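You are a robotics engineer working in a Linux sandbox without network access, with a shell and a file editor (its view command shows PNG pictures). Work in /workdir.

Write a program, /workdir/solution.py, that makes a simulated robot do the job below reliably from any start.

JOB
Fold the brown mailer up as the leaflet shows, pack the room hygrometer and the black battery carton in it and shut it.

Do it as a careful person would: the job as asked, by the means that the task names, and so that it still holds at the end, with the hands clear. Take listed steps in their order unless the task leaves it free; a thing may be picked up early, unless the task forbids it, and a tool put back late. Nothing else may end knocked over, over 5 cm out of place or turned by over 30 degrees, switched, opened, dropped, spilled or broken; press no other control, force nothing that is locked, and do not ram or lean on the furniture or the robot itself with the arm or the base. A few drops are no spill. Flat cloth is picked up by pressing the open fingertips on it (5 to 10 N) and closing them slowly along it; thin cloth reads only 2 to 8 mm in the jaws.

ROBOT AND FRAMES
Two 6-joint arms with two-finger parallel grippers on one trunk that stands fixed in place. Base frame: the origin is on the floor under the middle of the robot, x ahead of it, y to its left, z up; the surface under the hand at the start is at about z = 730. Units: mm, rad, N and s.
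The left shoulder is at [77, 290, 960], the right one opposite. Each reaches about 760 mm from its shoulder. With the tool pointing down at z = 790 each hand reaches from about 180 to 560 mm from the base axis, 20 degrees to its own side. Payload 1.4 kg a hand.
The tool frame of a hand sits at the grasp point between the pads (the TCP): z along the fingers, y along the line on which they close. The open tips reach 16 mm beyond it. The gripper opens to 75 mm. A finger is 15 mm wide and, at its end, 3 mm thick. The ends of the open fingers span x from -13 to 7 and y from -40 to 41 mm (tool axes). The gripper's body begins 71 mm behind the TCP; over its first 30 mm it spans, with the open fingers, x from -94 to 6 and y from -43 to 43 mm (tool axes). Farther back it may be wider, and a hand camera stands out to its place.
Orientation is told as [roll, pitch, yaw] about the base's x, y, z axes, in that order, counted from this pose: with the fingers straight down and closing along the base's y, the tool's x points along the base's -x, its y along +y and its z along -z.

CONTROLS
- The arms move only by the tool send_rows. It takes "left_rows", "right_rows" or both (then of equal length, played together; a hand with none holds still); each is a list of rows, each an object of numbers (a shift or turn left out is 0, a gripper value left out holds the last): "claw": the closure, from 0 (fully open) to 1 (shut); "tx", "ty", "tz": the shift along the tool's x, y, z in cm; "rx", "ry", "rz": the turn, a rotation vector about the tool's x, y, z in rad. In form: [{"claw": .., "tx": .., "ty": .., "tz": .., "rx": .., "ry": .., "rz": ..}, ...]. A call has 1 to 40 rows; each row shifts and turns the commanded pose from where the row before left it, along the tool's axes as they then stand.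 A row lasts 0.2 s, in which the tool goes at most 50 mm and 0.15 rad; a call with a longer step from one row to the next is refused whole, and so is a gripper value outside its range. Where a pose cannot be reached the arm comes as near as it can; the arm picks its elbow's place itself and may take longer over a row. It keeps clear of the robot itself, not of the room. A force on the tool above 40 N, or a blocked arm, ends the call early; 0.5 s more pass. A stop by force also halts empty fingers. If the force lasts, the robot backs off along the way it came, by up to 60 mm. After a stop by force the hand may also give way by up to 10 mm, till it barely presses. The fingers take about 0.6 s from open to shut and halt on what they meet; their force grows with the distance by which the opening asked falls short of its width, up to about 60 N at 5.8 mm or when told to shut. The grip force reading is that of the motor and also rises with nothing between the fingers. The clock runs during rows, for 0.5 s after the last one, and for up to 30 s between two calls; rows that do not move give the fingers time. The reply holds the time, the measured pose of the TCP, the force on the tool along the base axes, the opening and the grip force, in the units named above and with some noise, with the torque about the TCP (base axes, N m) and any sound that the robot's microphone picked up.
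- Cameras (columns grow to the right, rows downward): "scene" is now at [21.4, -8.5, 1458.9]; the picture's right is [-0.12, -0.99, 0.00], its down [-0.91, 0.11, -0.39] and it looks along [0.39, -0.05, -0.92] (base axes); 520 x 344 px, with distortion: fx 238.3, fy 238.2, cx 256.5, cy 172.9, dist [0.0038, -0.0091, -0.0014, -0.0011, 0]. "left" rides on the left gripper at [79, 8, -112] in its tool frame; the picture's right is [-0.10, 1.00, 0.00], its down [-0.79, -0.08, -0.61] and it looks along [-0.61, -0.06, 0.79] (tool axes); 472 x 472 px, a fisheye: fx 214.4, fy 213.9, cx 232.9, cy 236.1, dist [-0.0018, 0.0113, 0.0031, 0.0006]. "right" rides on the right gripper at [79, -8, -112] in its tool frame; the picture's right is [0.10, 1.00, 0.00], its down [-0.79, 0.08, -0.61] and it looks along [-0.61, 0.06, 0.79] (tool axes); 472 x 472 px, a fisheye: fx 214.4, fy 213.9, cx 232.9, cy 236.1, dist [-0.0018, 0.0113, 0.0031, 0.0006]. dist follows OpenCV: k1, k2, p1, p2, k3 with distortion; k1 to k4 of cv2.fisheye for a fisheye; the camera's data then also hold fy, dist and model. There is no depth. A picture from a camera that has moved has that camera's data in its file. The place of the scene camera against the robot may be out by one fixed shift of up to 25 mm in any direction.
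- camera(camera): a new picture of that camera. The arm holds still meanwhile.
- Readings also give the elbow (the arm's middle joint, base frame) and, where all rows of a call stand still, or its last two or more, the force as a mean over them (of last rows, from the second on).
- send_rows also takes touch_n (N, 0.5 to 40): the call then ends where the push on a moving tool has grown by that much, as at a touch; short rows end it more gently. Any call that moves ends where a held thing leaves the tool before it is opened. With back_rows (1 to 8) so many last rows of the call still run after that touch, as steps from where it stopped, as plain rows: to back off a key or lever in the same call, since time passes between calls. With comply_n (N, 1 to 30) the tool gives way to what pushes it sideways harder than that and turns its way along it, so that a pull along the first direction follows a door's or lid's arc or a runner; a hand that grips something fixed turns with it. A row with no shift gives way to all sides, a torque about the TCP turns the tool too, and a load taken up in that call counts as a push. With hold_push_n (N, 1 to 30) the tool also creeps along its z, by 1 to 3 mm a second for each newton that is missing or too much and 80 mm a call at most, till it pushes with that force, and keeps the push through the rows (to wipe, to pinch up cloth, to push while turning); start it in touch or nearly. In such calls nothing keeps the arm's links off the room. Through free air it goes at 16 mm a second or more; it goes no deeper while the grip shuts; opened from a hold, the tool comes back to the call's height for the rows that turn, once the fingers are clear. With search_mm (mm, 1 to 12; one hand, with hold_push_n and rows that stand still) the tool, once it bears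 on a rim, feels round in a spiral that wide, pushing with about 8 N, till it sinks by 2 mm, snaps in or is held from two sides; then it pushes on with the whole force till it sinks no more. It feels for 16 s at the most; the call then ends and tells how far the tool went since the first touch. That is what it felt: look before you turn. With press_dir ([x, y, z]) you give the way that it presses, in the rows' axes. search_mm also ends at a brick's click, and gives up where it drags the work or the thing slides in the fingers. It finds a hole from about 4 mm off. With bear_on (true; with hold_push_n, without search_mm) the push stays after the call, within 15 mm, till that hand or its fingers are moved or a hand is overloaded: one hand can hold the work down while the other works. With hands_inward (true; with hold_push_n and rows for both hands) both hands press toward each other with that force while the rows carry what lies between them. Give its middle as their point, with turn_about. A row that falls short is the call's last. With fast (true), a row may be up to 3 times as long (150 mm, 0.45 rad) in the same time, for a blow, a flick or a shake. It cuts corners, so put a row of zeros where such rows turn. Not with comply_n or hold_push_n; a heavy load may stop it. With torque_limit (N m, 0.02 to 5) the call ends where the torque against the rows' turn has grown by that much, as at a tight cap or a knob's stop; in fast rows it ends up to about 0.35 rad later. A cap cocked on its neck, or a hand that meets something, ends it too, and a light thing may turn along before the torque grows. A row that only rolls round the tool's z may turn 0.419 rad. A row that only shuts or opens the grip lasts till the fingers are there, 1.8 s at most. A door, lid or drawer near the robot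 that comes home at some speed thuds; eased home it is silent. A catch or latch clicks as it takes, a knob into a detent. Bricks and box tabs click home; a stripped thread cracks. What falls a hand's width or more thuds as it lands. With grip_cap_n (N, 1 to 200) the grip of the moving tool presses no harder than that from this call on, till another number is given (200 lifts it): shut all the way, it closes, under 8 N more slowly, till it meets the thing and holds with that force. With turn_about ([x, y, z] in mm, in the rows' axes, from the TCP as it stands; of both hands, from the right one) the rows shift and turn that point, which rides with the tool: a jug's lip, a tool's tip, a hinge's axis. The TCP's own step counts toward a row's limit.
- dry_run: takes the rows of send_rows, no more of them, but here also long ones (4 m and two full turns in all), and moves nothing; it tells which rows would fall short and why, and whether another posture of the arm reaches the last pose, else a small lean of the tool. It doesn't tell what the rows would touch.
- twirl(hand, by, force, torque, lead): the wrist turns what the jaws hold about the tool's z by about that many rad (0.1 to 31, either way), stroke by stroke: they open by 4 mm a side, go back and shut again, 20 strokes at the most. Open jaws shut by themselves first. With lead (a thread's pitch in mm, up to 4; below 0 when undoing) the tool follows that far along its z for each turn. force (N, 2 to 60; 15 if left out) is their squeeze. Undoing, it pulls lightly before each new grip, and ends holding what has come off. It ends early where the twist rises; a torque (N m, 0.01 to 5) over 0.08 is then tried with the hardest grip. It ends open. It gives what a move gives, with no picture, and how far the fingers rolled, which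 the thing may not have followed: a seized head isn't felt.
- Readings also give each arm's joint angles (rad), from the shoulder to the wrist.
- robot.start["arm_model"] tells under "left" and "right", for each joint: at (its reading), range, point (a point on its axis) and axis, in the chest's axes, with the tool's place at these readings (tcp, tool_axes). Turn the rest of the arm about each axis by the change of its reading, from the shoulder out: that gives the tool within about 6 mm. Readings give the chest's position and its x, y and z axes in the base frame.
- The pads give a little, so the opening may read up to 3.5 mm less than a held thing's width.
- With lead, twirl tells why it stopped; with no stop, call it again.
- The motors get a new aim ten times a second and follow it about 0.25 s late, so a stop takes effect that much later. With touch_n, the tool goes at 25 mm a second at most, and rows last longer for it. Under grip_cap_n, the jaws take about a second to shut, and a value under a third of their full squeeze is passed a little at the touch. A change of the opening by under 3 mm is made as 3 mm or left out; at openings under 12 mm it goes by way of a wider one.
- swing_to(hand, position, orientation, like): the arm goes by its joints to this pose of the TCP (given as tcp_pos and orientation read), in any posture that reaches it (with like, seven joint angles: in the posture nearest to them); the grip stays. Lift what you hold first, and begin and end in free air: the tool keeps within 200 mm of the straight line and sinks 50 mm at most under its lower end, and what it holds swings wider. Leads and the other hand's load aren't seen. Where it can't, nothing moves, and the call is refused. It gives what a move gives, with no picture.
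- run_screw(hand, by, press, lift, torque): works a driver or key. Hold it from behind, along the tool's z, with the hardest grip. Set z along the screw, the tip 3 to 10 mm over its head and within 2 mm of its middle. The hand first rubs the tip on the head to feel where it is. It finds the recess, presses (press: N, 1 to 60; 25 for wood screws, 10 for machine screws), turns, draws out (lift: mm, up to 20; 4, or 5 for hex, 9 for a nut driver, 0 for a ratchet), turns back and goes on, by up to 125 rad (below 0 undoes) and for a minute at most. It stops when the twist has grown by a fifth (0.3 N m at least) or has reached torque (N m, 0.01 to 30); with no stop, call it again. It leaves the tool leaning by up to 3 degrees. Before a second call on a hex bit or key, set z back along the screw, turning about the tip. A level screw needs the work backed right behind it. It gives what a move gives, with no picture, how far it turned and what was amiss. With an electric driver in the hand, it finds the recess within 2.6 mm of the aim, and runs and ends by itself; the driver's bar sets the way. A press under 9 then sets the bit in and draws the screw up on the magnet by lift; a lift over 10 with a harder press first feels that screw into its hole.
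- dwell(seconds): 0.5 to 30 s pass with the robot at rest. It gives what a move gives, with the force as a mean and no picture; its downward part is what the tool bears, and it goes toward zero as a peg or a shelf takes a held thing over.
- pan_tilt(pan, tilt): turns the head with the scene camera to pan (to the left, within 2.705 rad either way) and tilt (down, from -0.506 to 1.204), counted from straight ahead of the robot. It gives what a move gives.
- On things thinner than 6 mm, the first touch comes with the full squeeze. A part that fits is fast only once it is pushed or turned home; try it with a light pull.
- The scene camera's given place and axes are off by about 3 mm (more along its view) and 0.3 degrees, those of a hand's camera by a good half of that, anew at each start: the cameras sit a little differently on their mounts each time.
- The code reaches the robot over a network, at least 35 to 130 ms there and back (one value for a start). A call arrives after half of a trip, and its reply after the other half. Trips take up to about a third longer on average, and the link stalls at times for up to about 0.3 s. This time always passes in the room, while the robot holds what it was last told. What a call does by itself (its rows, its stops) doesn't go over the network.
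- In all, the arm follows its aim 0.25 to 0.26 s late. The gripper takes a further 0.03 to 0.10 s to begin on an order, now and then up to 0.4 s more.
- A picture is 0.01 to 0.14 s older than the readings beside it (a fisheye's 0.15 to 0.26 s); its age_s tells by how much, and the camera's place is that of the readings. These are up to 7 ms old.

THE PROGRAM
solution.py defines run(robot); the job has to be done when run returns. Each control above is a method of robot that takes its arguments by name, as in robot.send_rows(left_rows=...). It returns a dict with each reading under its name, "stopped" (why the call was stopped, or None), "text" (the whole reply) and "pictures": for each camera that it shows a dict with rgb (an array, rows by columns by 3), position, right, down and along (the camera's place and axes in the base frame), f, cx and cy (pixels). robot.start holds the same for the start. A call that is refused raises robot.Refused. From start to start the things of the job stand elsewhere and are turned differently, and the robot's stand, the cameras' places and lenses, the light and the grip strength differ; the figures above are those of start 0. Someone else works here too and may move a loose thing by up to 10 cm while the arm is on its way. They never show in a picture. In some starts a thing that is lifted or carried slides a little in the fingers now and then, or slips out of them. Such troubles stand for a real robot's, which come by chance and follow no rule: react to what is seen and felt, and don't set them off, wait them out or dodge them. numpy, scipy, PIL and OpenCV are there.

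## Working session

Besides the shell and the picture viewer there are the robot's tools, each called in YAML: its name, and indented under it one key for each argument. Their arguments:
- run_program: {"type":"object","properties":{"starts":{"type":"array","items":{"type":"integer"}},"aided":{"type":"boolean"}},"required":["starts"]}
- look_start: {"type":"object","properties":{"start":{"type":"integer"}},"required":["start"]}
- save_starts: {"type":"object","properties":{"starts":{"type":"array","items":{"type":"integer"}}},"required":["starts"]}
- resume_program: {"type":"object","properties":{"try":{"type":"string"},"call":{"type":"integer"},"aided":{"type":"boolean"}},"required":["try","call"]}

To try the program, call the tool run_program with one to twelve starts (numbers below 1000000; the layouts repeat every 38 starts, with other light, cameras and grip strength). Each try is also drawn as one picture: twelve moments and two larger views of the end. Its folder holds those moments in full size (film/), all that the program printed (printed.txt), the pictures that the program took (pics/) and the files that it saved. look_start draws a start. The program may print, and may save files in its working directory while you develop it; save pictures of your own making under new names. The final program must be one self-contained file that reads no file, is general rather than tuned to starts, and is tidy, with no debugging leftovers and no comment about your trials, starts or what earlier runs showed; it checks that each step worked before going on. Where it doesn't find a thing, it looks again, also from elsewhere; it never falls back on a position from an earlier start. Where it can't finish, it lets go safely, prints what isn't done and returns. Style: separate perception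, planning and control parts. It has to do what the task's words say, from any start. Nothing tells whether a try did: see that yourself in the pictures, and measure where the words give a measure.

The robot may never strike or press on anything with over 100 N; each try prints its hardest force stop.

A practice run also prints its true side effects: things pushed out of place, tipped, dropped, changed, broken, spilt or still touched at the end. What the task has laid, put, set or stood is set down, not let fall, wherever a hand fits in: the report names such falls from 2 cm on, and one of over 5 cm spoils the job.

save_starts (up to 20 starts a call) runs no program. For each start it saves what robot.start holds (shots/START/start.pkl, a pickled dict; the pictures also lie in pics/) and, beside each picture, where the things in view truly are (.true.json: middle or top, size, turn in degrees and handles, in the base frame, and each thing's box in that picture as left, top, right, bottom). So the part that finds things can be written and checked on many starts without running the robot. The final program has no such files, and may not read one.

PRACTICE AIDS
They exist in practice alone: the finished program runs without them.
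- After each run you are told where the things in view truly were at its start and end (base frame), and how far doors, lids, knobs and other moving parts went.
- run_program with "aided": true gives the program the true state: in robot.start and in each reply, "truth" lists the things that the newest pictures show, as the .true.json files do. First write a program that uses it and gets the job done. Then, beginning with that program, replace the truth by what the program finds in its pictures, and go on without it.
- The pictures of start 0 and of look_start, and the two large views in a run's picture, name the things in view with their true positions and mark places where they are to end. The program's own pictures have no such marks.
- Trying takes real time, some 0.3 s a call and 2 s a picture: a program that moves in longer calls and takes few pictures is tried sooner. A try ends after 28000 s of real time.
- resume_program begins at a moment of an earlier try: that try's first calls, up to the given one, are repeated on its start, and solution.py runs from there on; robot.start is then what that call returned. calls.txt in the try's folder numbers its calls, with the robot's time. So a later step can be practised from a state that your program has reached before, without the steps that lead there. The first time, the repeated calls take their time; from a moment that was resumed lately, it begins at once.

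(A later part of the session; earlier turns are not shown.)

```bash
cd /workdir; cat src/c_find.py
```

```text
from b_fit import *

# ============================================================================================
# Perception: finding the blank, the items and the free table in a view from above
# ============================================================================================


WHOLE_TABLE = (100, -640, 2), 4, (190, 330)


class TopView:
    """A picture laid onto a level plane above the table, rows along x and columns along y. Its layers
    are the warmth, the greenness and the lightness of each cell, counted from the table's."""

    def __init__(self, camera, rgb, corner, cell, shape):
        self.corner, self.cell, self.eye = vec(*corner), cell, camera.position
        pixels = camera.project(grid(self.corner, cell * X, cell * Y, *shape))
        logs = np.log(sample(cv2.GaussianBlur(rgb.astype(np.float32), (0, 0), 0.6), pixels) + 4)
        red, green, blue = logs.transpose(2, 0, 1)
        layers = np.dstack([red - blue, green - (red + blue) / 2, logs.mean(2)])
        lit = layers[layers[..., 2] >= np.percentile(layers[..., 2], 50)]
        self.layers = layers - np.median(lit[lit[:, 0] >= np.percentile(lit[:, 0], 40)], axis=0)

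    def place(self, row, column):
        return self.corner[:2] + self.cell * vec(row, column)

    def cells(self, points):
        return (points - self.corner[:2]) / self.cell

    def bare(self):
        """Cells that have the colour of wood or card."""
        warmth, green, light = cv2.GaussianBlur(self.layers, (0, 0), 0.7).transpose(2, 0, 1)
        return (np.abs(warmth - 0.08) < 0.28) & (np.abs(green) < 0.12) & (light > -0.9)


def paint(image, outline, colour, cell):
    """Fills an outline, given in mm from the image's middle."""
    corners = np.round((np.array(outline)[:, ::-1] / cell + len(image) // 2) * 16).astype(np.int32)
    return cv2.fillPoly(image, [corners], colour, cv2.LINE_AA, 4)


def flat_turn(angle):
    return about(UP, angle)[:2, :2]


def placed(points, place):
    return points @ flat_turn(place[2]).T + place[:2]


def blank_guesses(top, count=4):
    """Likely poses (x, y, yaw) of the flat blank: it is darker than the table, its creases more so."""
    bare = cv2.erode(top.bare().astype(np.float32), np.ones((3, 3)))
    light = top.layers[..., 2]
    local = cv2.GaussianBlur(light * bare, (0, 0), 10 / top.cell) / (cv2.GaussianBlur(bare, (0, 0), 10 / top.cell) + 1e-3)
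    detail, size, found = np.tanh((light - local) / 0.04) * bare, 2 * int(350 / top.cell) + 1, []
    for yaw in range(-180, 180, 3):
        drawing = np.zeros((size, size), np.uint8)
        for _, outline in PANELS.values():
            paint(drawing, np.array(outline) @ flat_turn(yaw).T, 200, top.cell)
        for name in FOLDS:
            outline = PANELS[name][1]
            paint(drawing, np.array([outline[0], outline[-1]]) @ flat_turn(yaw).T, 255, top.cell)
        shade = -drawing.astype(np.float32)
        kernel = cv2.GaussianBlur(shade, (0, 0), 2.5 / top.cell) - cv2.GaussianBlur(shade, (0, 0), 10 / top.cell)
        match = cv2.filter2D(detail, -1, kernel, borderType=cv2.BORDER_CONSTANT)
        found.append((match.max(), *top.place(*np.unravel_index(match.argmax(), match.shape)), yaw))
    guesses = []
    for _, x, y, yaw in sorted(found, reverse=True):
        if all(np.hypot(x - a, y - b) > 30 or abs(wrapped(yaw - c)) > 10 for a, b, c in guesses):
            guesses.append((x, y, yaw))
    return guesses[:count]


class Item:
    """A thing to pack: its size, its colour and the printed patch on its face, as top view layers."""

    WEIGHTS = np.float32([1, 2.5, 0.35])

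    def __init__(self, name, size, colour, patch, patch_colour):
        self.name, self.size, self.colour, self.patch, self.patch_colour = name, size, colour, patch, patch_colour

    def corners(self, spot):
        return placed(np.array([(-0.5, -0.5), (0.5, -0.5), (0.5, 0.5), (-0.5, 0.5)]) * self.size[:2], spot)

    def drawing(self, yaw, skew, cell):
        """The item from above; skew is how far its foot seems to lie from its top."""
        def corners(half, low, high):
            return np.array([(-half, low), (half, low), (half, high), (-half, high)]) @ flat_turn(yaw).T

        def cover(outline):
            return paint(np.zeros((size, size), np.uint8), outline, 255, cell)[..., None] / np.float32(255)

        size, (width, length, _) = 2 * int(62 / cell) + 1, self.size
        face = corners(width / 2 - cell / 2, cell / 2 - length / 2, length / 2 - cell / 2)
        whole = cv2.convexHull(np.float32([*face, *(face + skew)]))[:, 0]
        image = cover(whole) * np.float32(self.colour)
        image += cover(corners(*self.patch)) * (np.float32(self.patch_colour) - np.float32(self.colour))
        return cv2.GaussianBlur(image * self.WEIGHTS, (0, 0), 2 / cell)

    def shows_print(self, top, spot):
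        """Whether the patch's hue differs from the rest of the face as it should."""
        def hue(along):
            points = placed(np.array([(a, b) for a in range(-16, 17, 4) for b in along]), spot)
            return np.median(sample(np.float32(top.layers[..., :2]), top.cells(points)[None, :, ::-1])[0], axis=0)

        _, low, high = self.patch
        wanted = (vec(*self.patch_colour) - self.colour)[:2]
        return (hue(range(low + 3, high - 2, 3)) - hue(range(3 - self.size[1] // 2, low - 2, 3))) @ wanted > 0.2 * wanted @ wanted

    def find(self, top, yaws):
        """The best match (x, y, yaw) in a top view at the height of the item's face, or None."""
        middle = top.place(*(vec(*top.layers.shape[:2]) / 2))
        skew = (top.eye[:2] - middle) * self.size[2] / top.eye[2]
        image = np.clip(top.layers, (-0.5, -0.2, -1), (0.7, 0.2, 0.4)).astype(np.float32) * self.WEIGHTS
        size = len(self.drawing(0, skew, top.cell))
        window = cv2.getStructuringElement(cv2.MORPH_ELLIPSE, (size, size)).astype(np.float32)
        window /= window.sum()
        variance = (cv2.filter2D(image**2, -1, window) - cv2.filter2D(image, -1, window) ** 2).sum(2)
        matches = []
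        for yaw in yaws:
            drawing = self.drawing(yaw, skew, top.cell)
            drawing -= (drawing * window[..., None]).sum((0, 1))
            kernel = drawing * window[..., None] / np.sqrt((drawing**2 * window[..., None]).sum())
            match = sum(cv2.filter2D(image[..., k], -1, kernel[..., k]) for k in range(3)) / np.sqrt(variance + 0.004)
            matches.append((match.max(), *top.place(*np.unravel_index(match.argmax(), match.shape)), yaw))
        spots = [vec(*spot) for score, *spot in sorted(matches, reverse=True) if score > 0.45]
        return next((spot for spot in spots if self.shows_print(top, spot)), None)


HYGROMETER = Item("room hygrometer", (54, 78, 20), (-0.42, -0.07, 0.2), (21, -12, 33), (-0.42, 0.06, -0.1))
CARTON = Item("black battery carton", (52, 60, 17), (-0.45, -0.08, -0.8), (25, 13, 29), (0.6, 0.04, -0.25))


class Table:
    """The table's front edge, and how far each spot lies from anything that stands on the table.
    What covers much of the view from above counts as tall."""

    def __init__(self, top, outline, items):
        self.top = top
        bare = cv2.morphologyEx(top.bare().astype(np.uint8), cv2.MORPH_CLOSE, np.ones((2, 2)))
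        labels = cv2.connectedComponents(cv2.morphologyEx(bare, cv2.MORPH_OPEN, np.ones((3, 3))))[1]
        free = np.uint8(labels == 1 + np.bincount(labels.ravel(), minlength=2)[1:].argmax())
        middle = free[:, free.shape[1] // 3:-free.shape[1] // 3]
        first = int((middle.mean(1) > 0.5).argmax())
        self.edge = min(top.place(first, 0)[0], outline[:, 0].min() + 15)
        free[:first + 4] = 1
        tall = cv2.morphologyEx(1 - free, cv2.MORPH_OPEN, np.ones((int(85 / top.cell),) * 2))
        tall[:first + int(200 / top.cell)] = 0
        for corners in items:
            cv2.fillPoly(free, [np.int32(np.round(top.cells(corners)[:, ::-1]))], 0)
        inside, outside, aloof = (top.cell * cv2.distanceTransform(mask, cv2.DIST_L2, 5) for mask in (free, 1 - free, 1 - tall))
        self.distances = {False: inside - outside, True: aloof}

    def room(self, points, tall=False):
        distance = self.distances[tall]
        cells = np.clip(np.round(self.top.cells(points)).astype(int), 0, np.array(distance.shape) - 1)
        return distance[cells[..., 0], cells[..., 1]]
```

```bash
cd /workdir; wc -l src/*.py; cat src/g_job.py
```

```text
   172 src/a_geometry.py
   402 src/b_fit.py
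   157 src/c_find.py
   409 src/d_plan.py
   176 src/dev.py
   282 src/e_control.py
   643 src/f_steps.py
   212 src/g_job.py
  2453 total
from f_steps import *

# ============================================================================================
# The job: its stages, their checks and the way back from trouble
# ============================================================================================


class Job:
    def __init__(self, rig):
        self.rig, self.done = rig, []
        self.first_hand, self.wall_hand = "left", None

    @property
    def folds(self):
        return self.rig.belief.folds

    def better_place(self, needs):
        """Where the box should go for the next step; None if it lies well enough."""
        table, belief = self.rig.table(), self.rig.belief
        cost, place = needs.best_place(table, belief)
        near = norm((place - belief.place)[:2]) < 10 and abs(wrapped(place[2] - belief.place[2])) < 3.5
        return None if near or needs.cost_here(table, belief) < cost + 5 else place

    def shift(self, needs, *holders):
        for _ in range(3):
            place = self.better_place(needs)
            if place is None:
                return
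            if len(holders) == 1:
                self.rig.park(OTHER[holders[0]])
            carry(self.rig, holders, place)

    def lay_out(self, hand):
        """Drags the blank to where this hand can work on the front wall."""
        for _ in range(6):
            place = self.better_place(pinch_needs(hand))
            if place is None:
                break
            drag(self.rig, *next_drag(self.rig.belief, self.rig.table(), place))
        self.rig.park(OTHER[hand])

    def survey(self):
        rig = self.rig
        rig.park(*SIDE)
        for tilt in (1.1, 0.95, 1.2):
            rig.robot.pan_tilt(pan=0, tilt=tilt)
            rig.overview = rig.picture("scene")
            guesses = blank_guesses(rig.top_view("scene", rig.overview, *WHOLE_TABLE))
            rig.belief.move_to(guesses[0], 25, 4)
            if rig.look("scene", picture=rig.overview, places=guesses):
                spots = {item: spot_item(rig, "scene", item, picture=rig.overview) for item in (HYGROMETER, CARTON)}
                rig.first_seen = placed(BLANK, rig.belief.place), [item.corners(spot) for item, spot in spots.items() if spot is not None]
                return
        raise Trouble("the mailer was not found")

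    def raise_front(self):
        rig = self.rig
        costs = {hand: pinch_needs(hand).best_place(rig.table(), rig.belief)[0] for hand in SIDE}
        hand = self.first_hand = min(costs, key=costs.get)
        for _ in range(7):
            self.lay_out(hand)
            if pinch_front(rig, hand) > 55:
                return
        raise Trouble("the front wall does not stay up")

    def set_front(self):
        rig = self.rig
        if self.folds["F"] < 55:
            self.raise_front()
        hand, goal = self.first_hand, 148
        if self.better_place(ear_needs(OTHER[hand])) is not None:
            rest = hold_front(rig, hand)
            self.shift(ear_needs(OTHER[hand]), hand)
            leave_front(rig, hand, rest)
        pin_blank(rig, OTHER[hand])
        for _ in range(4):
            rest = press_front(rig, hand, goal)
            if rest > 84.7:
                return let_go(rig, OTHER[hand], 90)
            goal += min(4, (85.5 - rest) / 0.65)
        raise Trouble("the front wall does not stay upright")

    def fold_ears(self, hand, last):
        rig, holder = self.rig, OTHER[hand]
        rig.park(hand)
        rest = hold_front(rig, holder)
        self.shift(ear_needs(hand), holder)
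        for name, fold in (("fe", fold_front_ear), ("be", fold_back_ear)):
            if not any(self.folds[hand[0] + name] > 78 or fold(rig, hand) > 78 for _ in range(3)):
                raise Trouble("an ear does not stay folded")
        self.shift(raise_needs() if last else ear_needs(holder), holder)
        leave_front(rig, holder, rest)

    def first_ears(self):
        self.fold_ears(OTHER[self.first_hand], False)

    def second_ears(self):
        self.fold_ears(self.first_hand, True)

    def first_wall(self):
        rig, hand = self.rig, OTHER[self.first_hand]
        rig.park(OTHER[hand])
        hold_back_ear(rig, hand)
        turn_back(rig, hand)
        while self.folds["B"] < UPRIGHT - 10:
            hand = OTHER[hand]
            hold_back_ear(rig, hand)
            self.shift(roll_needs(), hand, OTHER[hand])
            let_go(rig, OTHER[hand])
            turn_back(rig, hand)
        clamp_ears(rig, OTHER[hand])
        roll_in(rig, hand)
        self.wall_hand = hand
        leave_wall(rig, hand)
        let_go(rig, OTHER[hand], 100)

    def second_wall(self):
        rig, hand = self.rig, OTHER[self.wall_hand]
        hold_wall(rig, self.wall_hand)
        self.shift(roll_needs(), self.wall_hand)
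        roll_in(rig, hand)
        leave_wall(rig, hand)
        self.shift(shut_needs(), self.wall_hand)
        leave_wall(rig, self.wall_hand)

    def pack(self, item):
        rig = self.rig
        for _ in range(5):
            rig.park(*SIDE)
            rig.search()
            spot = find_item(rig, item)
            target = in_box_frame(rig.belief, spot)
            hand = "left" if target[0] < 0 else "right"
            if lies_inside(item, target):
                return
            if abs(target[0]) < HALF_LENGTH and abs(target[1]) < HALF_WIDTH:
                nudge(rig, hand, item, target)
            else:
                put_in(rig, hand, item, pick(rig, hand, item, spot))
        raise Trouble(f"the {item.name} does not lie in the box")

    def pack_hygrometer(self):
        self.pack(HYGROMETER)

    def pack_carton(self):
        self.pack(CARTON)

    def fold_wings(self):
        rig = self.rig
        rig.park(*SIDE)
        for hand in ("right", "left"):
            hold_lid(rig, OTHER[hand])
            if not any(self.folds[hand[0] + "w"] > 80 or fold_wing(rig, hand) > 80 for _ in range(3)):
                raise Trouble("a wing does not stay folded")
            let_go(rig, OTHER[hand], 80)
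            rig.park("left")

    def shut(self):
        rig = self.rig
        if min(self.folds["lw"], self.folds["rw"]) < 75:
            self.fold_wings()
        hold_wing(rig, "left")
        if self.folds["T"] < 30:
            crease_tuck(rig, "right")
        wedge_tuck(rig, "right")
        leave_wing(rig, "left")
        if close_lid(rig, "right") < 79:
            raise Trouble("the lid does not stay shut")
        rig.park(*SIDE)

    STAGES = [
        (survey, "finding the mailer", []),
        (raise_front, "raising the front wall", ["F"]),
        (set_front, "setting the front wall upright", ["F"]),
        (first_ears, "folding the ears of one side", ["F", "lfe", "lbe", "rfe", "rbe"]),
        (second_ears, "folding the ears of the other side", ["F", "lfe", "lbe", "rfe", "rbe"]),
        (first_wall, "rolling one side wall", ["F", "B", "lo", "ro"]),
        (second_wall, "rolling the other side wall", ["lo", "ro"]),
        (pack_hygrometer, "packing the hygrometer", ["L"]),
        (pack_carton, "packing the battery carton", ["L"]),
        (fold_wings, "folding the lid's wings", ["L", "lw", "rw"]),
        (shut, "shutting the lid", ["L", "T"]),
    ]

    def attempt(self, stage, title, unsure):
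        """Runs a stage; after trouble the hands draw back and it starts again from what is then seen."""
        for again in range(4):
            try:
                if again and unsure:
                    take_stock(self.rig, unsure)
                stage(self)
                return True
            except (Trouble, self.rig.robot.Refused) as trouble:
                self.report(f"Trouble in {title}: {trouble}")
            for hand in sorted(SIDE, key=lambda hand: self.rig.gap(hand) < 12 and self.rig.squeeze(hand) > 20):
                withdraw(self.rig, hand)
        return False

    report = staticmethod(print)

    def run(self):
        for stage, title, unsure in self.STAGES:
            if title not in self.done:
                if not self.attempt(stage, title, unsure):
                    break
                self.done.append(title)
        undone = [title for _, title, _ in self.STAGES if title not in self.done]
        self.report("Not done: " + "; ".join(undone) if undone else "The mailer is folded, packed and shut.")


def run(robot):
    Job(Rig(robot)).run()
```

```bash
cd /workdir; sed -n 1,420p src/f_steps.py
```

```text
from e_control import *

# ============================================================================================
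# Control: the single moves of the job
# ============================================================================================


def grip(rig, hand, thinnest=0.6, thickest=4.5):
    """Shuts the jaws with their full force and checks that they hold card. The gripper ignores small
    changes, so it goes by way of other forces, and at last by way of opening."""
    for caps in ((40,), (7, 40), (), (7, 40)):
        if rig.gap(hand) < thinnest or rig.gap(hand) < thickest and rig.squeeze(hand) > 0.8 * rig.strength:
            break
        if not caps:
            rig.move(hand, Key(gap=thickest + 5, rows=2))
        for cap in caps if rig.gap(hand) < thickest else ():
            rig.move(hand, Key(gap=0), rest=2, grip_cap_n=cap)
        rig.move(hand, Key(gap=0), rest=3, grip_cap_n=200)
    if not thinnest < rig.gap(hand) < thickest:
        raise Trouble(f"the {hand} hand missed its grip")


def let_go(rig, hand, by=70, gap=40):
    p, axes = rig.aim(hand)
    rig.move(hand, Key(force=NO_FORCE), Key(gap=gap, rows=3), Key(p - axes[:, 2] * by), Key(gap=OPEN, rows=2),
             grip_cap_n=200)


def withdraw(rig, hand):
    """Frees a hand from wherever it is and parks it, by whichever moves work."""
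    def release():
        if rig.laden == hand and rig.gap(hand) > 30:
            p = rig.aim(hand, TIP)[0]
            clear = set_down_key(hand, 0, p[2]).p if abs(p[0]) < HALF_LENGTH else at(hand, max(190, abs(p[0])), *p[1:])
            rig.move(hand, Key(clear, tip=TIP))
            set_down(rig, hand, clear)
        let_go(rig, hand, 60, min(OPEN, rig.gap(hand) + (14 if rig.laden == hand else 40)))

    def rise():
        p = rig.aim(hand, TIP)[0]
        rig.move(hand, Key(p + max(20, 110 - p[2]) * UP, force=NO_FORCE, tip=TIP))

    away = norm(read_pose(rig.reply, hand)[0] - PARKED[hand]) > 60
    for step in [release, rise, lambda: rig.park(hand)] * int(away) + [lambda: rig.home(hand)]:
        try:
            step()
        except (Trouble, rig.robot.Refused):
            continue
    rig.laden = None if rig.laden == hand else rig.laden


def fold_choices(name):
    """The ways in which a fold may lie; a side wall counts as one."""
    if name[1:] != "o":
        return [{name: angle} for angle in (0, 15, 32, 50, 70, 89, -12, -30) if angle >= 0 or name[1:] == "fe"]
    states = (0, 0, 0), (20, 5, 5), (48, 10, 10), (50, 48, 20), (50, 48, 52), (50, 36, 68), (12, 12, 62), (90, 82, 98)
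    return [side_wall(name, *angles) for angles in states]


def overlook(rig, hand, x, y):
    """Holds a hand's camera high over a spot of the table."""
    box = rig.belief.axes
    rig.move(hand, hover(box.T @ (vec(x, y, 940) - rig.belief.origin), box.T @ TOOL_DOWN, np.zeros(3)), rest=2)


def take_stock(rig, names):
    """Finds the box again and measures these folds afresh, from above."""
    def doubt(name):
        rig.belief.expect(8, **{fold: rig.belief.folds[fold] for fold in fold_choices(name)[0]})

    for name in names:
        doubt(name)
    rig.search()
    for hand, side in SIDE.items():
        overlook(rig, hand, 300, np.clip(rig.belief.place[1] + 110 * side, -200, 200))
        picture = rig.picture(hand)
        for name in names:
            if name[0] != OTHER[hand][0]:
                doubt(name)
                rig.look(hand, [{}, *fold_choices(name)], picture)
        rig.park(hand)


def measure(rig, hand, name, *angles):
    """The angle of a fold, which should lie near one of these."""
    rig.belief.expect(7, **{name: angles[0]})
    rig.see(hand, [{name: angle} for angle in angles])
    return rig.belief.folds[name]


def catch_up(rig):
    """Makes up for what friction holds two sliding hands back, but does not squeeze what lies between them."""
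    goals = np.array([rig.aim(hand)[0] for hand in SIDE])
    line = unit(goals[1] - goals[0])
    for _ in range(3):
        lags = (goals - [rig.where(hand)[0] for hand in SIDE]) * vec(1, 1, 0)
        lags -= np.outer((lags - lags.mean(0)) @ line, line)
        if norm(lags, axis=1).max() > 8:
            rig.play({hand: [Key(rig.aim(hand)[0] + lag * min(1, 20 / (norm(lag) + 1)), pace=8)]
                      for hand, lag in zip(SIDE, lags)}, rest=2)


def drag(rig, grips, place):
    """Slides the flat blank to a place, between two fingertips that stand on the table at its rim."""
    belief, down = rig.belief, -6 * UP
    nooks = {hand: nook for hand, (nook, _) in grips.items()}
    starts = {hand: nook.spot - 20 * nook.way for hand, nook in nooks.items()}
    squeeze = {hand: 3 * unit(nooks[OTHER[hand]].spot - nook.spot) for hand, nook in nooks.items()}
    before = belief.place
    rig.play({hand: [hover(starts[hand] + 70 * UP, axes)] for hand, (_, axes) in grips.items()})
    for hand in SIDE:
        rig.see(hand)
    if norm(belief.place - before) > 25:
        return
    rig.play({hand: [Key(start + 12 * UP, gap=0), Key(start, rows=2), Key(force=down)] for hand, start in starts.items()}, rest=2)
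    spots = {hand: nook.spot + rig.where(hand)[0][2] * UP for hand, nook in nooks.items()}
    with suppress(Trouble):
        rig.play({hand: [Key(spots[hand], force=down + squeeze[hand] + 1.5 * nook.way, rows=5),
                         *slide_keys(belief, place, spots[hand], axes, down + squeeze[hand], 3.4)]
                  for hand, (nook, axes) in grips.items()}, rest=2)
        catch_up(rig)
    belief.move_to(place, 10, 4)
    ends = {hand: rig.where(hand)[0] * vec(1, 1, 0) - 7 * nook.way for hand, nook in nooks.items()}
    rig.play({hand: [Key(end, force=-2 * UP, rows=3), Key(end + 70 * UP, force=NO_FORCE), Key(gap=OPEN, rows=2)]
              for hand, end in ends.items()})
    for hand in SIDE:
        rig.see(hand)


def carry(rig, hands, place):
    """Slides the box that these hands hold to a place."""
    rig.play({hand: [Key(force=NO_FORCE, rows=2), *slide_keys(rig.belief, place, *rig.aim(hand)),
                     Key(force=rig.force(hand), rows=2)] for hand in hands}, rest=2)
    rig.belief.move_to(place, 6, 3)
    rig.see(hands[0])


def pinch_front(rig, hand):
    """One fingertip pins the blank behind the front crease; the other takes the front wall's free edge
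    and levers it up. Each time the wall stays higher, until its edge slides into the jaws."""
    def edge():
        return front_point(-PINCH_U * SIDE[hand], WALL, rig.belief.folds["F"])

    def inner(gap):
        return finger(axes, gap, Y, 6)

    lean, axes = -4, pinch_axes(hand, -4)
    rig.approach(hand, hover(edge() - 6 * Y + 30 * UP, axes, finger(axes, OPEN, -Y, 6)))
    first, spot = rig.belief.folds["F"], edge() * vec(1, 1, 0) - 6 * Y
    gap = min(OPEN, 6 - HALF_WIDTH - spot[1])
    rig.trim(hand, Key(spot + 12 * UP, gap=gap, tip=finger(axes, gap, -Y, 6)), rest=2)
    rig.trim(hand, Key(spot, rows=2), Key(force=-22 * UP), rest=2)
    while lean < 3 and rig.torque(hand)[0] < -0.1:
        lean += 0.6
        rig.move(hand, Key(axes=pinch_axes(hand, lean)))
    rig.move(hand, Key(gap=0, rows=1), rest=3, grip_cap_n=7)
    pivot = rig.aim(hand, inner(gap))[0]
    for more, force, options in ((3, 22, {}), (10, 22, {"grip_cap_n": 17}), (24, 20, {}), (42, 18, {})):
        rig.move(hand, Key(pivot, pinch_axes(hand, lean + more), -force * UP, tip=inner(rig.gap(hand)), rows=3), rest=0, **options)
    rig.move(hand, Key(pivot, tip=inner(rig.gap(hand)), rows=2))
    shut = rig.gap(hand) < 12
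    rig.move(hand, Key(pivot, force=-12 * UP, gap=OPEN, tip=inner(OPEN), rows=4), Key(pivot + 20 * UP, force=NO_FORCE),
             Key(pivot + 70 * UP, pinch_axes(hand, 5)), grip_cap_n=200)
    rig.belief.disturb(12, 2)
    return measure(rig, hand, "F", *((68, 50, 30) if shut and first > 15 else (first + 10, first + 22, first)), 0)


def hold_front(rig, hand):
    """Holds the blank by its front wall. Returns the angle at which that wall stood by itself."""
    rest = rig.belief.folds["F"]
    v = front_point(0, WALL / 2, rest)[1]
    above = front_grip(hand, v, 95)
    rig.approach(hand, hover(above.p, above.axes))
    rig.trim(hand, Key(front_grip(hand, v).p, gap=60))
    rig.move(hand, Key(front_grip(hand).p, gap=0, rows=5), rest=3, grip_cap_n=200)
    grip(rig, hand)
    rig.move(hand, Key(force=-8 * UP))
    rig.belief.expect(4, F=89)
    rig.belief.disturb(3, 1)
    return rest


def leave_front(rig, hand, rest):
    p = rig.aim(hand)[0] + (front_point(0, WALL / 2, rest)[1] + HALF_WIDTH) * Y
    rig.move(hand, Key(force=NO_FORCE), Key(p, gap=60, rows=3), Key(p + 70 * UP), Key(gap=OPEN, rows=1))
    rig.belief.disturb(4, 1)
    measure(rig, hand, "F", rest, rest + 6, rest - 6)


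def pin_blank(rig, hand):
    key = pin_key(hand)
    rig.approach(hand, hover(key.p + 90 * UP, key.axes))
    rig.trim(hand, Key(key.p + 8 * UP, gap=40), Key(key.p, rows=2), Key(force=-20 * UP), rest=2)


def press_front(rig, hand, goal):
    """Bends the front wall in to an angle while the other hand pins the blank and watches.
    Returns the angle to which the wall springs back."""
    upright, edge = front_push_key(hand, 90), front_point(0, WALL, min(rig.belief.folds["F"], 90))
    start = upright.p + (edge[1] + HALF_WIDTH - 10) * Y
    rig.approach(hand, hover(start + 40 * UP, upright.axes, upright.tip))
    rig.trim(hand, Key(start), *(front_push_key(hand, *how) for how in ((90, 1), (105, 2), (120, 3), (132, 4), (140, 7))), rest=2)
    rig.belief.disturb(3, 1)
    rig.belief.expect(4, F=138, lfe=-6, rfe=-6)
    rig.look(OTHER[hand])
    low = rig.height(hand) - (goal - rig.belief.folds["F"]) * rad(FRONT_LEVER) * 0.8
    for step in range(1, 10):
        if rig.height(hand) > low + 0.6:
            rig.move(hand, front_push_key(hand, 140 + 2 * step, 7 + 1.5 * step), rest=2)
    rig.move(hand, *(front_push_key(hand, angle) for angle in (130, 115, 100, 85)), Key(start), Key(start + 45 * UP))
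    rig.belief.disturb(4, 2)
    rig.belief.expect(7, F=86, lfe=-10, rfe=-10)
    rig.see(hand, [{}, dict(F=79, lfe=-3, rfe=-3), dict(F=90, lfe=-28, rfe=-28)])
    return rig.belief.folds["F"]


def tilted(rig, hand, angle, force):
    """The held box tilted about its bottom edge on this hand's side."""
    return turned(*rig.aim(hand), at(hand, HALF_LENGTH, 0, 0), about(-SIDE[hand] * Y, angle), -force * UP)


def reach_under(rig, hand, rim, u, v):
    """The other hand tilts the box while this hand's shut fingers slip under a flap's rim, up to (u, v)."""
    holder = OTHER[hand]
    rig.trim(hand, Key(at(hand, rim + 25, v, 45), gap=0, tip=TIP, rows=3))
    level = Key(*rig.aim(holder), rig.force(holder))
    rig.move(hand, Key(at(hand, rim + 30, v, 22)), rest=0)
    rig.move(holder, tilted(rig, holder, 9, 3), rest=2)
    rig.move(hand, Key(at(hand, rim + 5, v, 13)), Key(at(hand, u, v, 11)), rest=2)
    rig.move(holder, level)


def fold_front_ear(rig, hand):
    name, folds = hand[0] + "fe", rig.belief.folds
    first = np.interp(folds[name], (-40, -10, 90), (-66, -27, 73))
    above = front_ear_key(hand, folds, first, height=110)
    rig.approach(hand, hover(above.p, above.axes))
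    folds = rig.belief.folds
    rig.move(hand, Key(front_ear_key(hand, folds, first).p, gap=0))
    rig.move(hand, *(front_ear_key(hand, folds, angle, 1) for angle in np.linspace(first + 20, 168, 9)), rest=2)
    rig.move(hand, *(front_ear_key(hand, folds, angle) for angle in (142, 116, 90, 64)))
    rig.move(hand, Key(rig.aim(hand)[0] + at(hand, 15, 0, 80)), Key(gap=OPEN, rows=2))
    return measure(rig, hand, name, 90, 60, 30, 0, -18, -36)


def fold_back_ear(rig, hand):
    """Folds the ear while the back wall still lies flat."""
    name, folds = hand[0] + "be", rig.belief.folds
    start = back_ear_key(hand, folds, max(25, folds[name] - 20))
    if folds[name] < 30:
        rig.approach(hand, hover(at(hand, 188, HALF_WIDTH + 25, 55), start.axes))
        reach_under(rig, hand, 168, 143, HALF_WIDTH + 25)
    else:
        rig.approach(hand, hover(start.p + at(hand, 45, 0, 40), start.axes))
        rig.trim(hand, Key(start.p + at(hand, 30, 0, 0), gap=0))
    rig.move(hand, start, *(back_ear_key(hand, folds, angle, 1.5) for angle in np.linspace(max(25, folds[name]), 168, 8)),
             back_ear_key(hand, folds, 168, 3), rest=2)
    rig.move(hand, *(back_ear_key(hand, folds, angle) for angle in (140, 115, 90, 65)), Key(at(hand, 135, 90, 100)),
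             Key(gap=OPEN, rows=2))
    return measure(rig, hand, name, 88, 60, 30, 0)


def hold_back_ear(rig, hand):
    def above(lean):
        key = back_ear_grip(hand, rig.belief.folds, lean)
        return hover(key.p + 42 * UP, key.axes, key.tip)

    leans = max(-12, rig.belief.folds["B"] - 55) + np.arange(0, 30, 2)
    lean = next((lean for lean in leans if rig.reaches(hand, above(lean), 0.1)), leans[-1])
    rig.approach(hand, above(lean))
    folds, name = rig.belief.folds, hand[0] + "be"
    rig.trim(hand, Key(back_ear_grip(hand, folds, lean).p, gap=50),
             Key(back_ear_grip(hand, {**folds, name: 90}, lean).p, gap=10, rows=4))
    grip(rig, hand)
    rig.move(hand, Key(force=-8 * UP))
    rig.belief.expect(4, **{name: 91})


def turn_back(rig, hand):
    """Raises the back wall by its held ear, as far toward upright as the arm can go."""
    angle, last, keys = rig.belief.folds["B"], UPRIGHT, []
    for goal in np.linspace(angle, last, int(abs(last - angle) / 5) + 2)[1:]:
        key = back_key(rig, hand, goal)
        key.tip = rig.arms[hand].tip
        if goal > angle + 50 or ease(rig.belief, rig.belief.place, hand, key) < 10:
            break
        keys.append((goal, key))
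    if not keys:
        raise Trouble("the back wall is out of reach")
    rig.move(hand, *(key for _, key in keys), rest=2)
    rig.belief.expect(4, B=keys[-1][0])
    rig.belief.disturb(5, 2)


def back_key(rig, hand, angle):
    """The hand that holds a back ear, once it has turned the back wall to this angle."""
    return turned(*rig.aim(hand), HALF_WIDTH * Y, about(X, angle - rig.belief.folds["B"]))


def look_along(rig, hand, guesses=({},)):
    view = side_view(hand)
    rig.approach(hand, view, Key(view.p, view.axes, tip=TIP, pace=35), guesses=guesses)


def clamp_ears(rig, hand):
    """Takes both ears of one side in one grip, with the fingertips standing on the bottom,
    so that the other hand can let go of the back wall."""
    holder, axes, spot = OTHER[hand], sided(hand, 0, 0, 22), at(hand, 105, 2, CARD)
    rig.belief.expect(3, F=rig.belief.folds["F"])
    look_along(rig, hand)
    for _ in range(3):
        if abs(rig.belief.folds["B"] - UPRIGHT) > 1.2:
            rig.move(holder, back_key(rig, holder, UPRIGHT), rest=2)
            rig.belief.disturb(1, 0.5)
            measure(rig, hand, "B", UPRIGHT)
    rig.approach(hand, hover(spot + 15 * UP - 85 * axes[:, 2], axes))
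    rig.trim(hand, Key(spot + 12 * UP, gap=40), rest=2)
    rig.look(hand)
    rig.trim(hand, Key(spot + 5 * UP, gap=16, rows=3), Key(spot, force=-4 * UP, rows=2), rest=2)
    grip(rig, hand, thickest=7)
    rig.move(hand, Key(force=-10 * UP))
    let_go(rig, holder)
    check_back(rig, holder)


def check_back(rig, hand):
    rig.belief.expect(3, F=rig.belief.folds["F"], B=UPRIGHT)
    look_along(rig, hand, [{}, {"B": 70}, {"B": 48}])
    if rig.belief.folds["B"] < 84:
        raise Trouble("the back wall slipped in the grip")


def lift_outer_wall(rig, hand):
    """Sets the lowest crease of a side wall whose other creases are bent already."""
    name = hand[0] + "o"
    reach_under(rig, hand, 195, 150, -8)
    keys = [push_on(name, {}, angle, *at(hand, 150, -8, 0)[:2]) for angle in (25, 45, 65, 80, 92)]
    rig.move(hand, *(Key(p, force=5 * way) for p, way in keys), rest=4)
    rig.move(hand, Key(at(hand, 200, -8, 25), force=NO_FORCE))
    rig.belief.expect(8, **{name: 48})


def watch_wall(rig, hand, guesses=({},)):
    """The angles of a side wall's three creases, seen from beside it."""
    rig.approach(hand, hover(at(hand, 260, -8, 55), roll_key(hand, 0).axes), guesses=guesses)
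    return [rig.belief.folds[name] for name in side_wall(hand, 0, 0, 0)]


def come_behind(rig, hand, key):
    rig.trim(hand, Key(key.p + at(hand, 40, 0, 5), key.axes, gap=key.gap, tip=key.tip), Key(key.p))


def roll_flat_wall(rig, hand, reached):
    """Rolls a side wall whose upper creases are still stiff, from the angle that it has reached."""
    holder = OTHER[hand]
    if reached < 25:
        reach_under(rig, hand, 240, 215, -8)
    else:
        come_behind(rig, hand, roll_key(hand, reached - 12))
    level = Key(*rig.aim(holder), rig.force(holder))
    rig.move(holder, tilted(rig, holder, -3, 10))
    for angles in ((20, 40, 60), (80, 100, 120), (140, 155, 170), (185, 200), (215, 230), (245, 260)):
        if angles[-1] > reached:
            rig.belief.expect(5, **rolled_folds(hand, angles[-1]))
            rig.move(hand, *(roll_key(hand, angle) for angle in angles if angle > reached - 10))
            check_edge(rig, hand)
    rig.move(holder, level)


def roll_bent_wall(rig, hand, outer):
    """Rolls a side wall that has been rolled before and has sprung back."""
    come_behind(rig, hand, prop_key(hand, outer - 12))
    rig.move(hand, *(prop_key(hand, angle, 4) for angle in np.linspace(outer, 90, 4)))
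    for angles in ((175, 190), (205, 220), (235, 250)):
        rig.belief.expect(5, **rolled_folds(hand, angles[-1]))
        rig.move(hand, *(curl_key(hand, angle) for angle in angles))
        check_edge(rig, hand)


def check_edge(rig, hand):
    if rig.gap(hand) > rig.arms[hand].gap + 15:
        raise Trouble(f"the {hand} wall is caught edge on")


def roll_wall(rig, hand):
    """Rolls a side wall over the ears, from however it lies, while the other hand holds the box down."""
    untouched = max(rig.belief.folds[name] for name in side_wall(hand, 0, 0, 0)) < 10
    outer, top, inner = watch_wall(rig, hand, [{}] if untouched else [{}, *fold_choices(hand[0] + "o")])
    if top + inner < 45:
        return roll_flat_wall(rig, hand, outer + top + inner)
    if outer < 35:
        lift_outer_wall(rig, hand)
        outer = watch_wall(rig, hand)[0]
    roll_bent_wall(rig, hand, outer)


def seat_wall(rig, hand):
    """Squeezes the rolled wall flat, then strokes it down in a light grip until its tabs click into the bottom."""
    clicks = rig.clicks
    rig.move(hand, Key(at(hand, 100, -8, 18), wall_grip(hand).axes, NO_FORCE, 28, TIP, rows=2))
    for _ in range(4):
        for _ in range(4):
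            rig.move(hand, Key(force=NO_FORCE), Key(gap=22, rows=2), wall_grip(hand, z=18), Key(gap=0, rows=4), rest=3, grip_cap_n=200)
            if rig.gap(hand) < 10.5:
                break
        if rig.gap(hand) > 20:
            raise Trouble(f"the {hand} wall does not fold flat")
        rig.move(hand, Key(rig.where(hand)[0]), rest=3, grip_cap_n=7)
        for _ in range(3):
            if rig.squeeze(hand) > 20 and rig.clicks == clicks:
                rig.move(hand, Key(gap=14, rows=2), Key(gap=0), rest=5, grip_cap_n=9)
        for force in (8, 14, 19):
            if rig.clicks == clicks:
                rig.move(hand, Key(force=-force * UP), rest=3)
        if rig.clicks > clicks:
            return rig.belief.expect(3, **side_wall(hand, 90, 82, 98))
    raise Trouble(f"the {hand} wall did not click in")


def roll_in(rig, hand, tries=3):
```

```bash
cd /workdir; sed -n 420,650p src/f_steps.py
```

```text
def roll_in(rig, hand, tries=3):
    """Rolls and seats a side wall. After trouble the other hand holds on while this one starts again."""
    try:
        roll_wall(rig, hand)
        seat_wall(rig, hand)
    except Trouble:
        withdraw(rig, hand)
        rig.belief.expect(9, **{name: 0.57 * rig.belief.folds[name] for name in side_wall(hand, 0, 0, 0)})
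        if tries == 1:
            raise
        check_back(rig, hand)
        roll_in(rig, hand, tries - 1)


def hold_wall(rig, hand):
    key = wall_grip(hand)
    rig.approach(hand, hover(key.p - 95 * key.axes[:, 2], key.axes))
    rig.trim(hand, Key(key.p, gap=36), Key(gap=0, rows=3), rest=3, grip_cap_n=200)
    grip(rig, hand, 5, 12)
    rig.move(hand, Key(force=-8 * UP))


def leave_wall(rig, hand):
    rig.move(hand, Key(force=NO_FORCE), Key(gap=40, rows=4), wall_grip(hand, z=110), Key(gap=OPEN), rest=2, grip_cap_n=200)
    rig.belief.disturb(3, 1)
    rig.see(hand)


def spot_item(rig, name, item, near=None, picture=None):
    """Looks for an item with a camera, on the whole table or near a spot (x, y, yaw)."""
    height, picture = item.size[2], picture or rig.picture(name)
    if near is None:
        corner, cell, shape = (*WHOLE_TABLE[0][:2], height), *WHOLE_TABLE[1:]
    else:
        corner, cell, shape = (*(near[:2] - 150), height), 2, (150, 150)
    top = rig.top_view(name, picture, corner, cell, shape)
    spot = item.find(top, range(-180, 180, 10))
    return spot if spot is None else item.find(top, spot[2] + np.arange(-8, 9, 2))


def find_item(rig, item):
    """Looks for an item from the head, then from the hands over the box and the table."""
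    for pan in (0, 0.3, -0.3):
        rig.robot.pan_tilt(pan=pan, tilt=1.1)
        spot = spot_item(rig, "scene", item)
        if spot is not None:
            return spot
    for y in (rig.belief.place[1], 230, -230, 400, -400):
        hand = "left" if y > 0 else "right"
        overlook(rig, hand, 300, y)
        spot = spot_item(rig, hand, item, vec(400, y, 0))
        rig.park(hand)
        if spot is not None:
            return spot
    raise Trouble(f"the {item.name} was not found")


def in_box_frame(belief, spot):
    return vec(*(belief.axes.T @ (vec(*spot[:2], TABLE_Z) - belief.origin))[:2], spot[2] - belief.place[2])


def pick(rig, hand, item, spot):
    """Picks an item up from a spot on the table. Returns the hand's outward lean."""
    target = in_box_frame(rig.belief, spot)
    spin, out, width = grasp_choice(rig.belief, hand, item, target)

    def above(height):
        return hover(vec(*target[:2], height), grasp_axes(hand, target[2] + spin, out))

    for height in (90, 40, 40, 40):
        rig.move(hand, above(height))
        rig.trim(hand)
        seen = spot_item(rig, hand, item, spot)
        if seen is None or norm((seen - spot)[:2]) > 30 or abs(wrapped(seen[2] - spot[2])) > 30:
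            raise Trouble(f"the {item.name} is not where it was")
        spot, target = seen, in_box_frame(rig.belief, seen)
        if height < 50 and norm((rig.where(hand)[0] - target)[:2]) < 7:
            break
    rig.move(hand, above(30), Key(above(2).p, pace=10), Key(force=-4 * UP), rest=2)
    floor = vec(*target[:2], rig.where(hand)[0][2])
    if floor[2] > 12:
        raise Trouble(f"a finger came down on the {item.name}")
    rig.move(hand, Key(floor + 2 * UP, force=NO_FORCE))
    rig.move(hand, Key(gap=0), rest=6, grip_cap_n=12)
    rig.laden = hand
    rig.move(hand, Key(floor + 35 * UP, pace=10), carrying=True)
    if abs(rig.gap(hand) - width) > 6:
        raise Trouble(f"the {item.name} was missed")
    return out


def put_in(rig, hand, item, out):
    """Carries the held item low over the table, lifts it over the side wall and sets it down."""
    above, p = set_down_key(hand, out, 84, item.size[1]), rig.aim(hand)[0]
    p = p + rig.belief.axes.T @ X * max(0, 320 - (rig.belief.origin + rig.belief.axes @ p)[0])
    rig.move(hand, Key(p), Key(p, above.axes, swing=True), Key(at(hand, 200, above.p[1], 35)),
             Key(at(hand, 175, above.p[1], 84)), carrying=True)
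    rig.look(hand)
    rig.trim(hand, above, carrying=True)
    set_down(rig, hand, above.p)
    rig.move(hand, above, Key(gap=OPEN), grip_cap_n=200)


def set_down(rig, hand, above):
    """Lowers the held item till it stands, then loosens the jaws."""
    floor = above * vec(1, 1, 0)
    rig.move(hand, Key(floor + 20 * UP), Key(floor + 4 * UP, pace=8), Key(force=-4 * UP), rest=2, carrying=True)
    rig.move(hand, Key(rig.where(hand)[0], force=NO_FORCE), Key(gap=rig.gap(hand) + 12, rows=3), rest=2)
    rig.laden = None


def nudge(rig, hand, item, spot):
    """Slides an item that lies in the box away from the walls, under the shut fingertips."""
    start = vec(*np.clip(spot[:2], (-80, -42), (80, 42)), CARD + item.size[2])
    way, axes = set_down_key(hand, 0, 0, item.size[1]).p - vec(*spot[:2], 0), sided(hand, 90, 5)
    rig.approach(hand, Key(start + 75 * UP), hover(at(hand, 220, -10, 110), axes))
    rig.trim(hand, Key(gap=0, rows=3), Key(start + 8 * UP), Key(start, pace=4), Key(force=-4 * UP),
             Key(start + way, force=2 * unit(way) - 4 * UP, pace=5), rest=3)
    rig.move(hand, Key(force=NO_FORCE), Key(start + way + 75 * UP), Key(gap=OPEN))


def hold_lid(rig, hand):
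    key = lid_grip(hand, rig.belief.folds)
    rig.approach(hand, hover(key.p - 105 * key.axes[:, 2], key.axes))
    rig.trim(hand, lid_grip(hand, rig.belief.folds), Key(gap=0, rows=4), rest=2, grip_cap_n=200)
    grip(rig, hand)
    rig.move(hand, Key(force=-10 * UP))


def fold_wing(rig, hand):
    """Folds a wing right onto the lid, which the other hand holds; it springs back to square.
    The fingertip aims a little ahead of where it has got to, and pushes the harder the more it lags."""
    name, start = hand[0] + "w", wing_key(hand, rig.belief.folds, -25)
    rig.approach(hand, hover(start.p - 70 * start.axes[:, 2], start.axes))
    folds, angle, force = rig.belief.folds, -10, 3.0
    rig.trim(hand, Key(gap=0, rows=3), wing_key(hand, folds, -25))
    for _ in range(24):
        goal = min(angle + 22, 180)
        rig.move(hand, wing_key(hand, folds, goal, force))
        angle = wing_angle(hand, folds, rig.where(hand)[0])
        force = np.clip(force + 0.08 * (goal - angle), 0, 13)
        if angle > 165:
            rig.move(hand, wing_key(hand, folds, 180, 6), rest=2)
            break
    rig.move(hand, *(wing_key(hand, folds, back) for back in (140, 115, 90, 65) if back < angle), Key(at(hand, 150, 10, 210)),
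             Key(gap=OPEN, rows=2))
    rig.belief.disturb(4, 2)
    rig.belief.expect(4, **{name: 94, "L": folds["L"] + 1})
    if rig.see(hand, [{}, {name: 75}]).support(name) < 0.3:
        rig.belief.expect(8, **{name: 50})
    return rig.belief.folds[name]


def hold_wing(rig, hand):
    """Holds the box and its lid by a wing."""
    rig.approach(hand, wing_hover(hand, rig.belief.folds), wing_hover(hand, rig.belief.folds, 110))
    rig.trim(hand, Key(wing_grip(hand, rig.belief.folds).p, gap=40), Key(gap=0, rows=4), rest=2, grip_cap_n=200)
    grip(rig, hand)
    rig.move(hand, Key(force=-8 * UP))
    rig.belief.expect(3, **{hand[0] + "w": 91})
    rig.belief.disturb(3, 2)


def leave_wing(rig, hand):
    folds = rig.belief.folds
    rig.move(hand, Key(force=NO_FORCE), Key(gap=50, rows=4), Key(wing_hover(hand, folds).p), Key(wing_hover(hand, folds, 150).p))
    rig.park(hand)


def lid_angle(belief):
    return belief.folds["L"] + belief.folds["B"] - 90


def crease_tuck(rig, hand):
    """Takes the tuck flap by its faces and bends it forward, while the other hand holds the box."""
    def key(tuck, gap=0.0):
        return crease_key(hand, lid_angle(rig.belief), tuck, gap)

    first = rig.belief.folds["T"]
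    start = key(first, OPEN)
    rig.approach(hand, hover(start.p - 45 * start.axes[:, 2], start.axes, start.tip))
    rig.trim(hand, key(first, 40), key(first, 20), key(first, 10), key(first), rest=3, grip_cap_n=200)
    grip(rig, hand)
    keys = [key(tuck) for tuck in range(int(first) + 6, 96, 6) if rig.reaches(hand, key(tuck))]
    rig.move(hand, *keys, rest=3)
    rig.move(hand, *keys[:5:-1])
    let_go(rig, hand)
    rig.belief.expect(8, T=42)


def wedge_tuck(rig, hand):
    """Presses the tuck flap under with one fingertip till the other finger backs the lid."""
    def landing(height):
        key = wedge_key(hand, lid_angle(rig.belief), rig.belief.folds["T"], 0, OPEN)
        return hover(key.p + height * UP, key.axes, key.tip)

    rig.approach(hand, landing(30), Key(rig.aim(hand)[0] + 45 * UP))
    lid, first = lid_angle(rig.belief), rig.belief.folds["T"]
    rig.trim(hand, Key(landing(0).p, pace=10))
    for share in (0.1, 0.2, 0.35, 0.5, 0.65, 0.8, 0.9, 1):
        tuck = first + share * (120 - first)
        rig.follow(hand, wedge_key(hand, lid, tuck, -12 * share, np.interp(tuck, (70, 120), (30, 0)),
                                   np.interp(share, (0, 0.3), (0, 3))))
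    rig.follow(hand, wedge_key(hand, lid, 120, -12, 0, 3), rest=3)
    rig.belief.expect(5, L=lid, T=117)


def close_lid(rig, hand):
    """Swings the wedged lid down till the tuck flap is behind the front wall, then presses it home."""
    rig.arms[hand].bias *= 0.4
    rig.move(hand, *(wedge_key(hand, lid, 120, lid - 26, 0, 2) for lid in (13, 20, 27, 34, 41, 48, 55, 62, 68, 74)), rest=2)
    axes, gap = rig.aim(hand)[1], rig.gap(hand)
    p = rig.aim(hand, finger(axes, gap, UP))[0]
    rig.move(hand, *(Key(p, about(X, lean) @ sided(hand, 90, 25), -3 * UP, gap + wider, finger(axes, gap + wider, UP), rows=2)
                     for lean, wider in ((42, 0), (35, 0), (28, 3), (21, 7), (14, 14), (8, 24))))
    rig.move(hand, Key(p * vec(1, 1, 0) - 4 * Y + 68 * UP, force=-5 * UP, pace=5), rest=2)
    rig.move(hand, Key(force=-12 * UP), rest=3)
    height = rig.where(hand)[0][2]
    rig.move(hand, Key(force=NO_FORCE), Key(vec(p[0], p[1], 150), gap=OPEN), rest=3)
    if height > 82:
        raise Trouble("the lid does not go down")
    rig.belief.disturb(10, 3)
    rig.belief.expect(5, T=90)
    return measure(rig, hand, "L", 90, 75, 55, 35)
```

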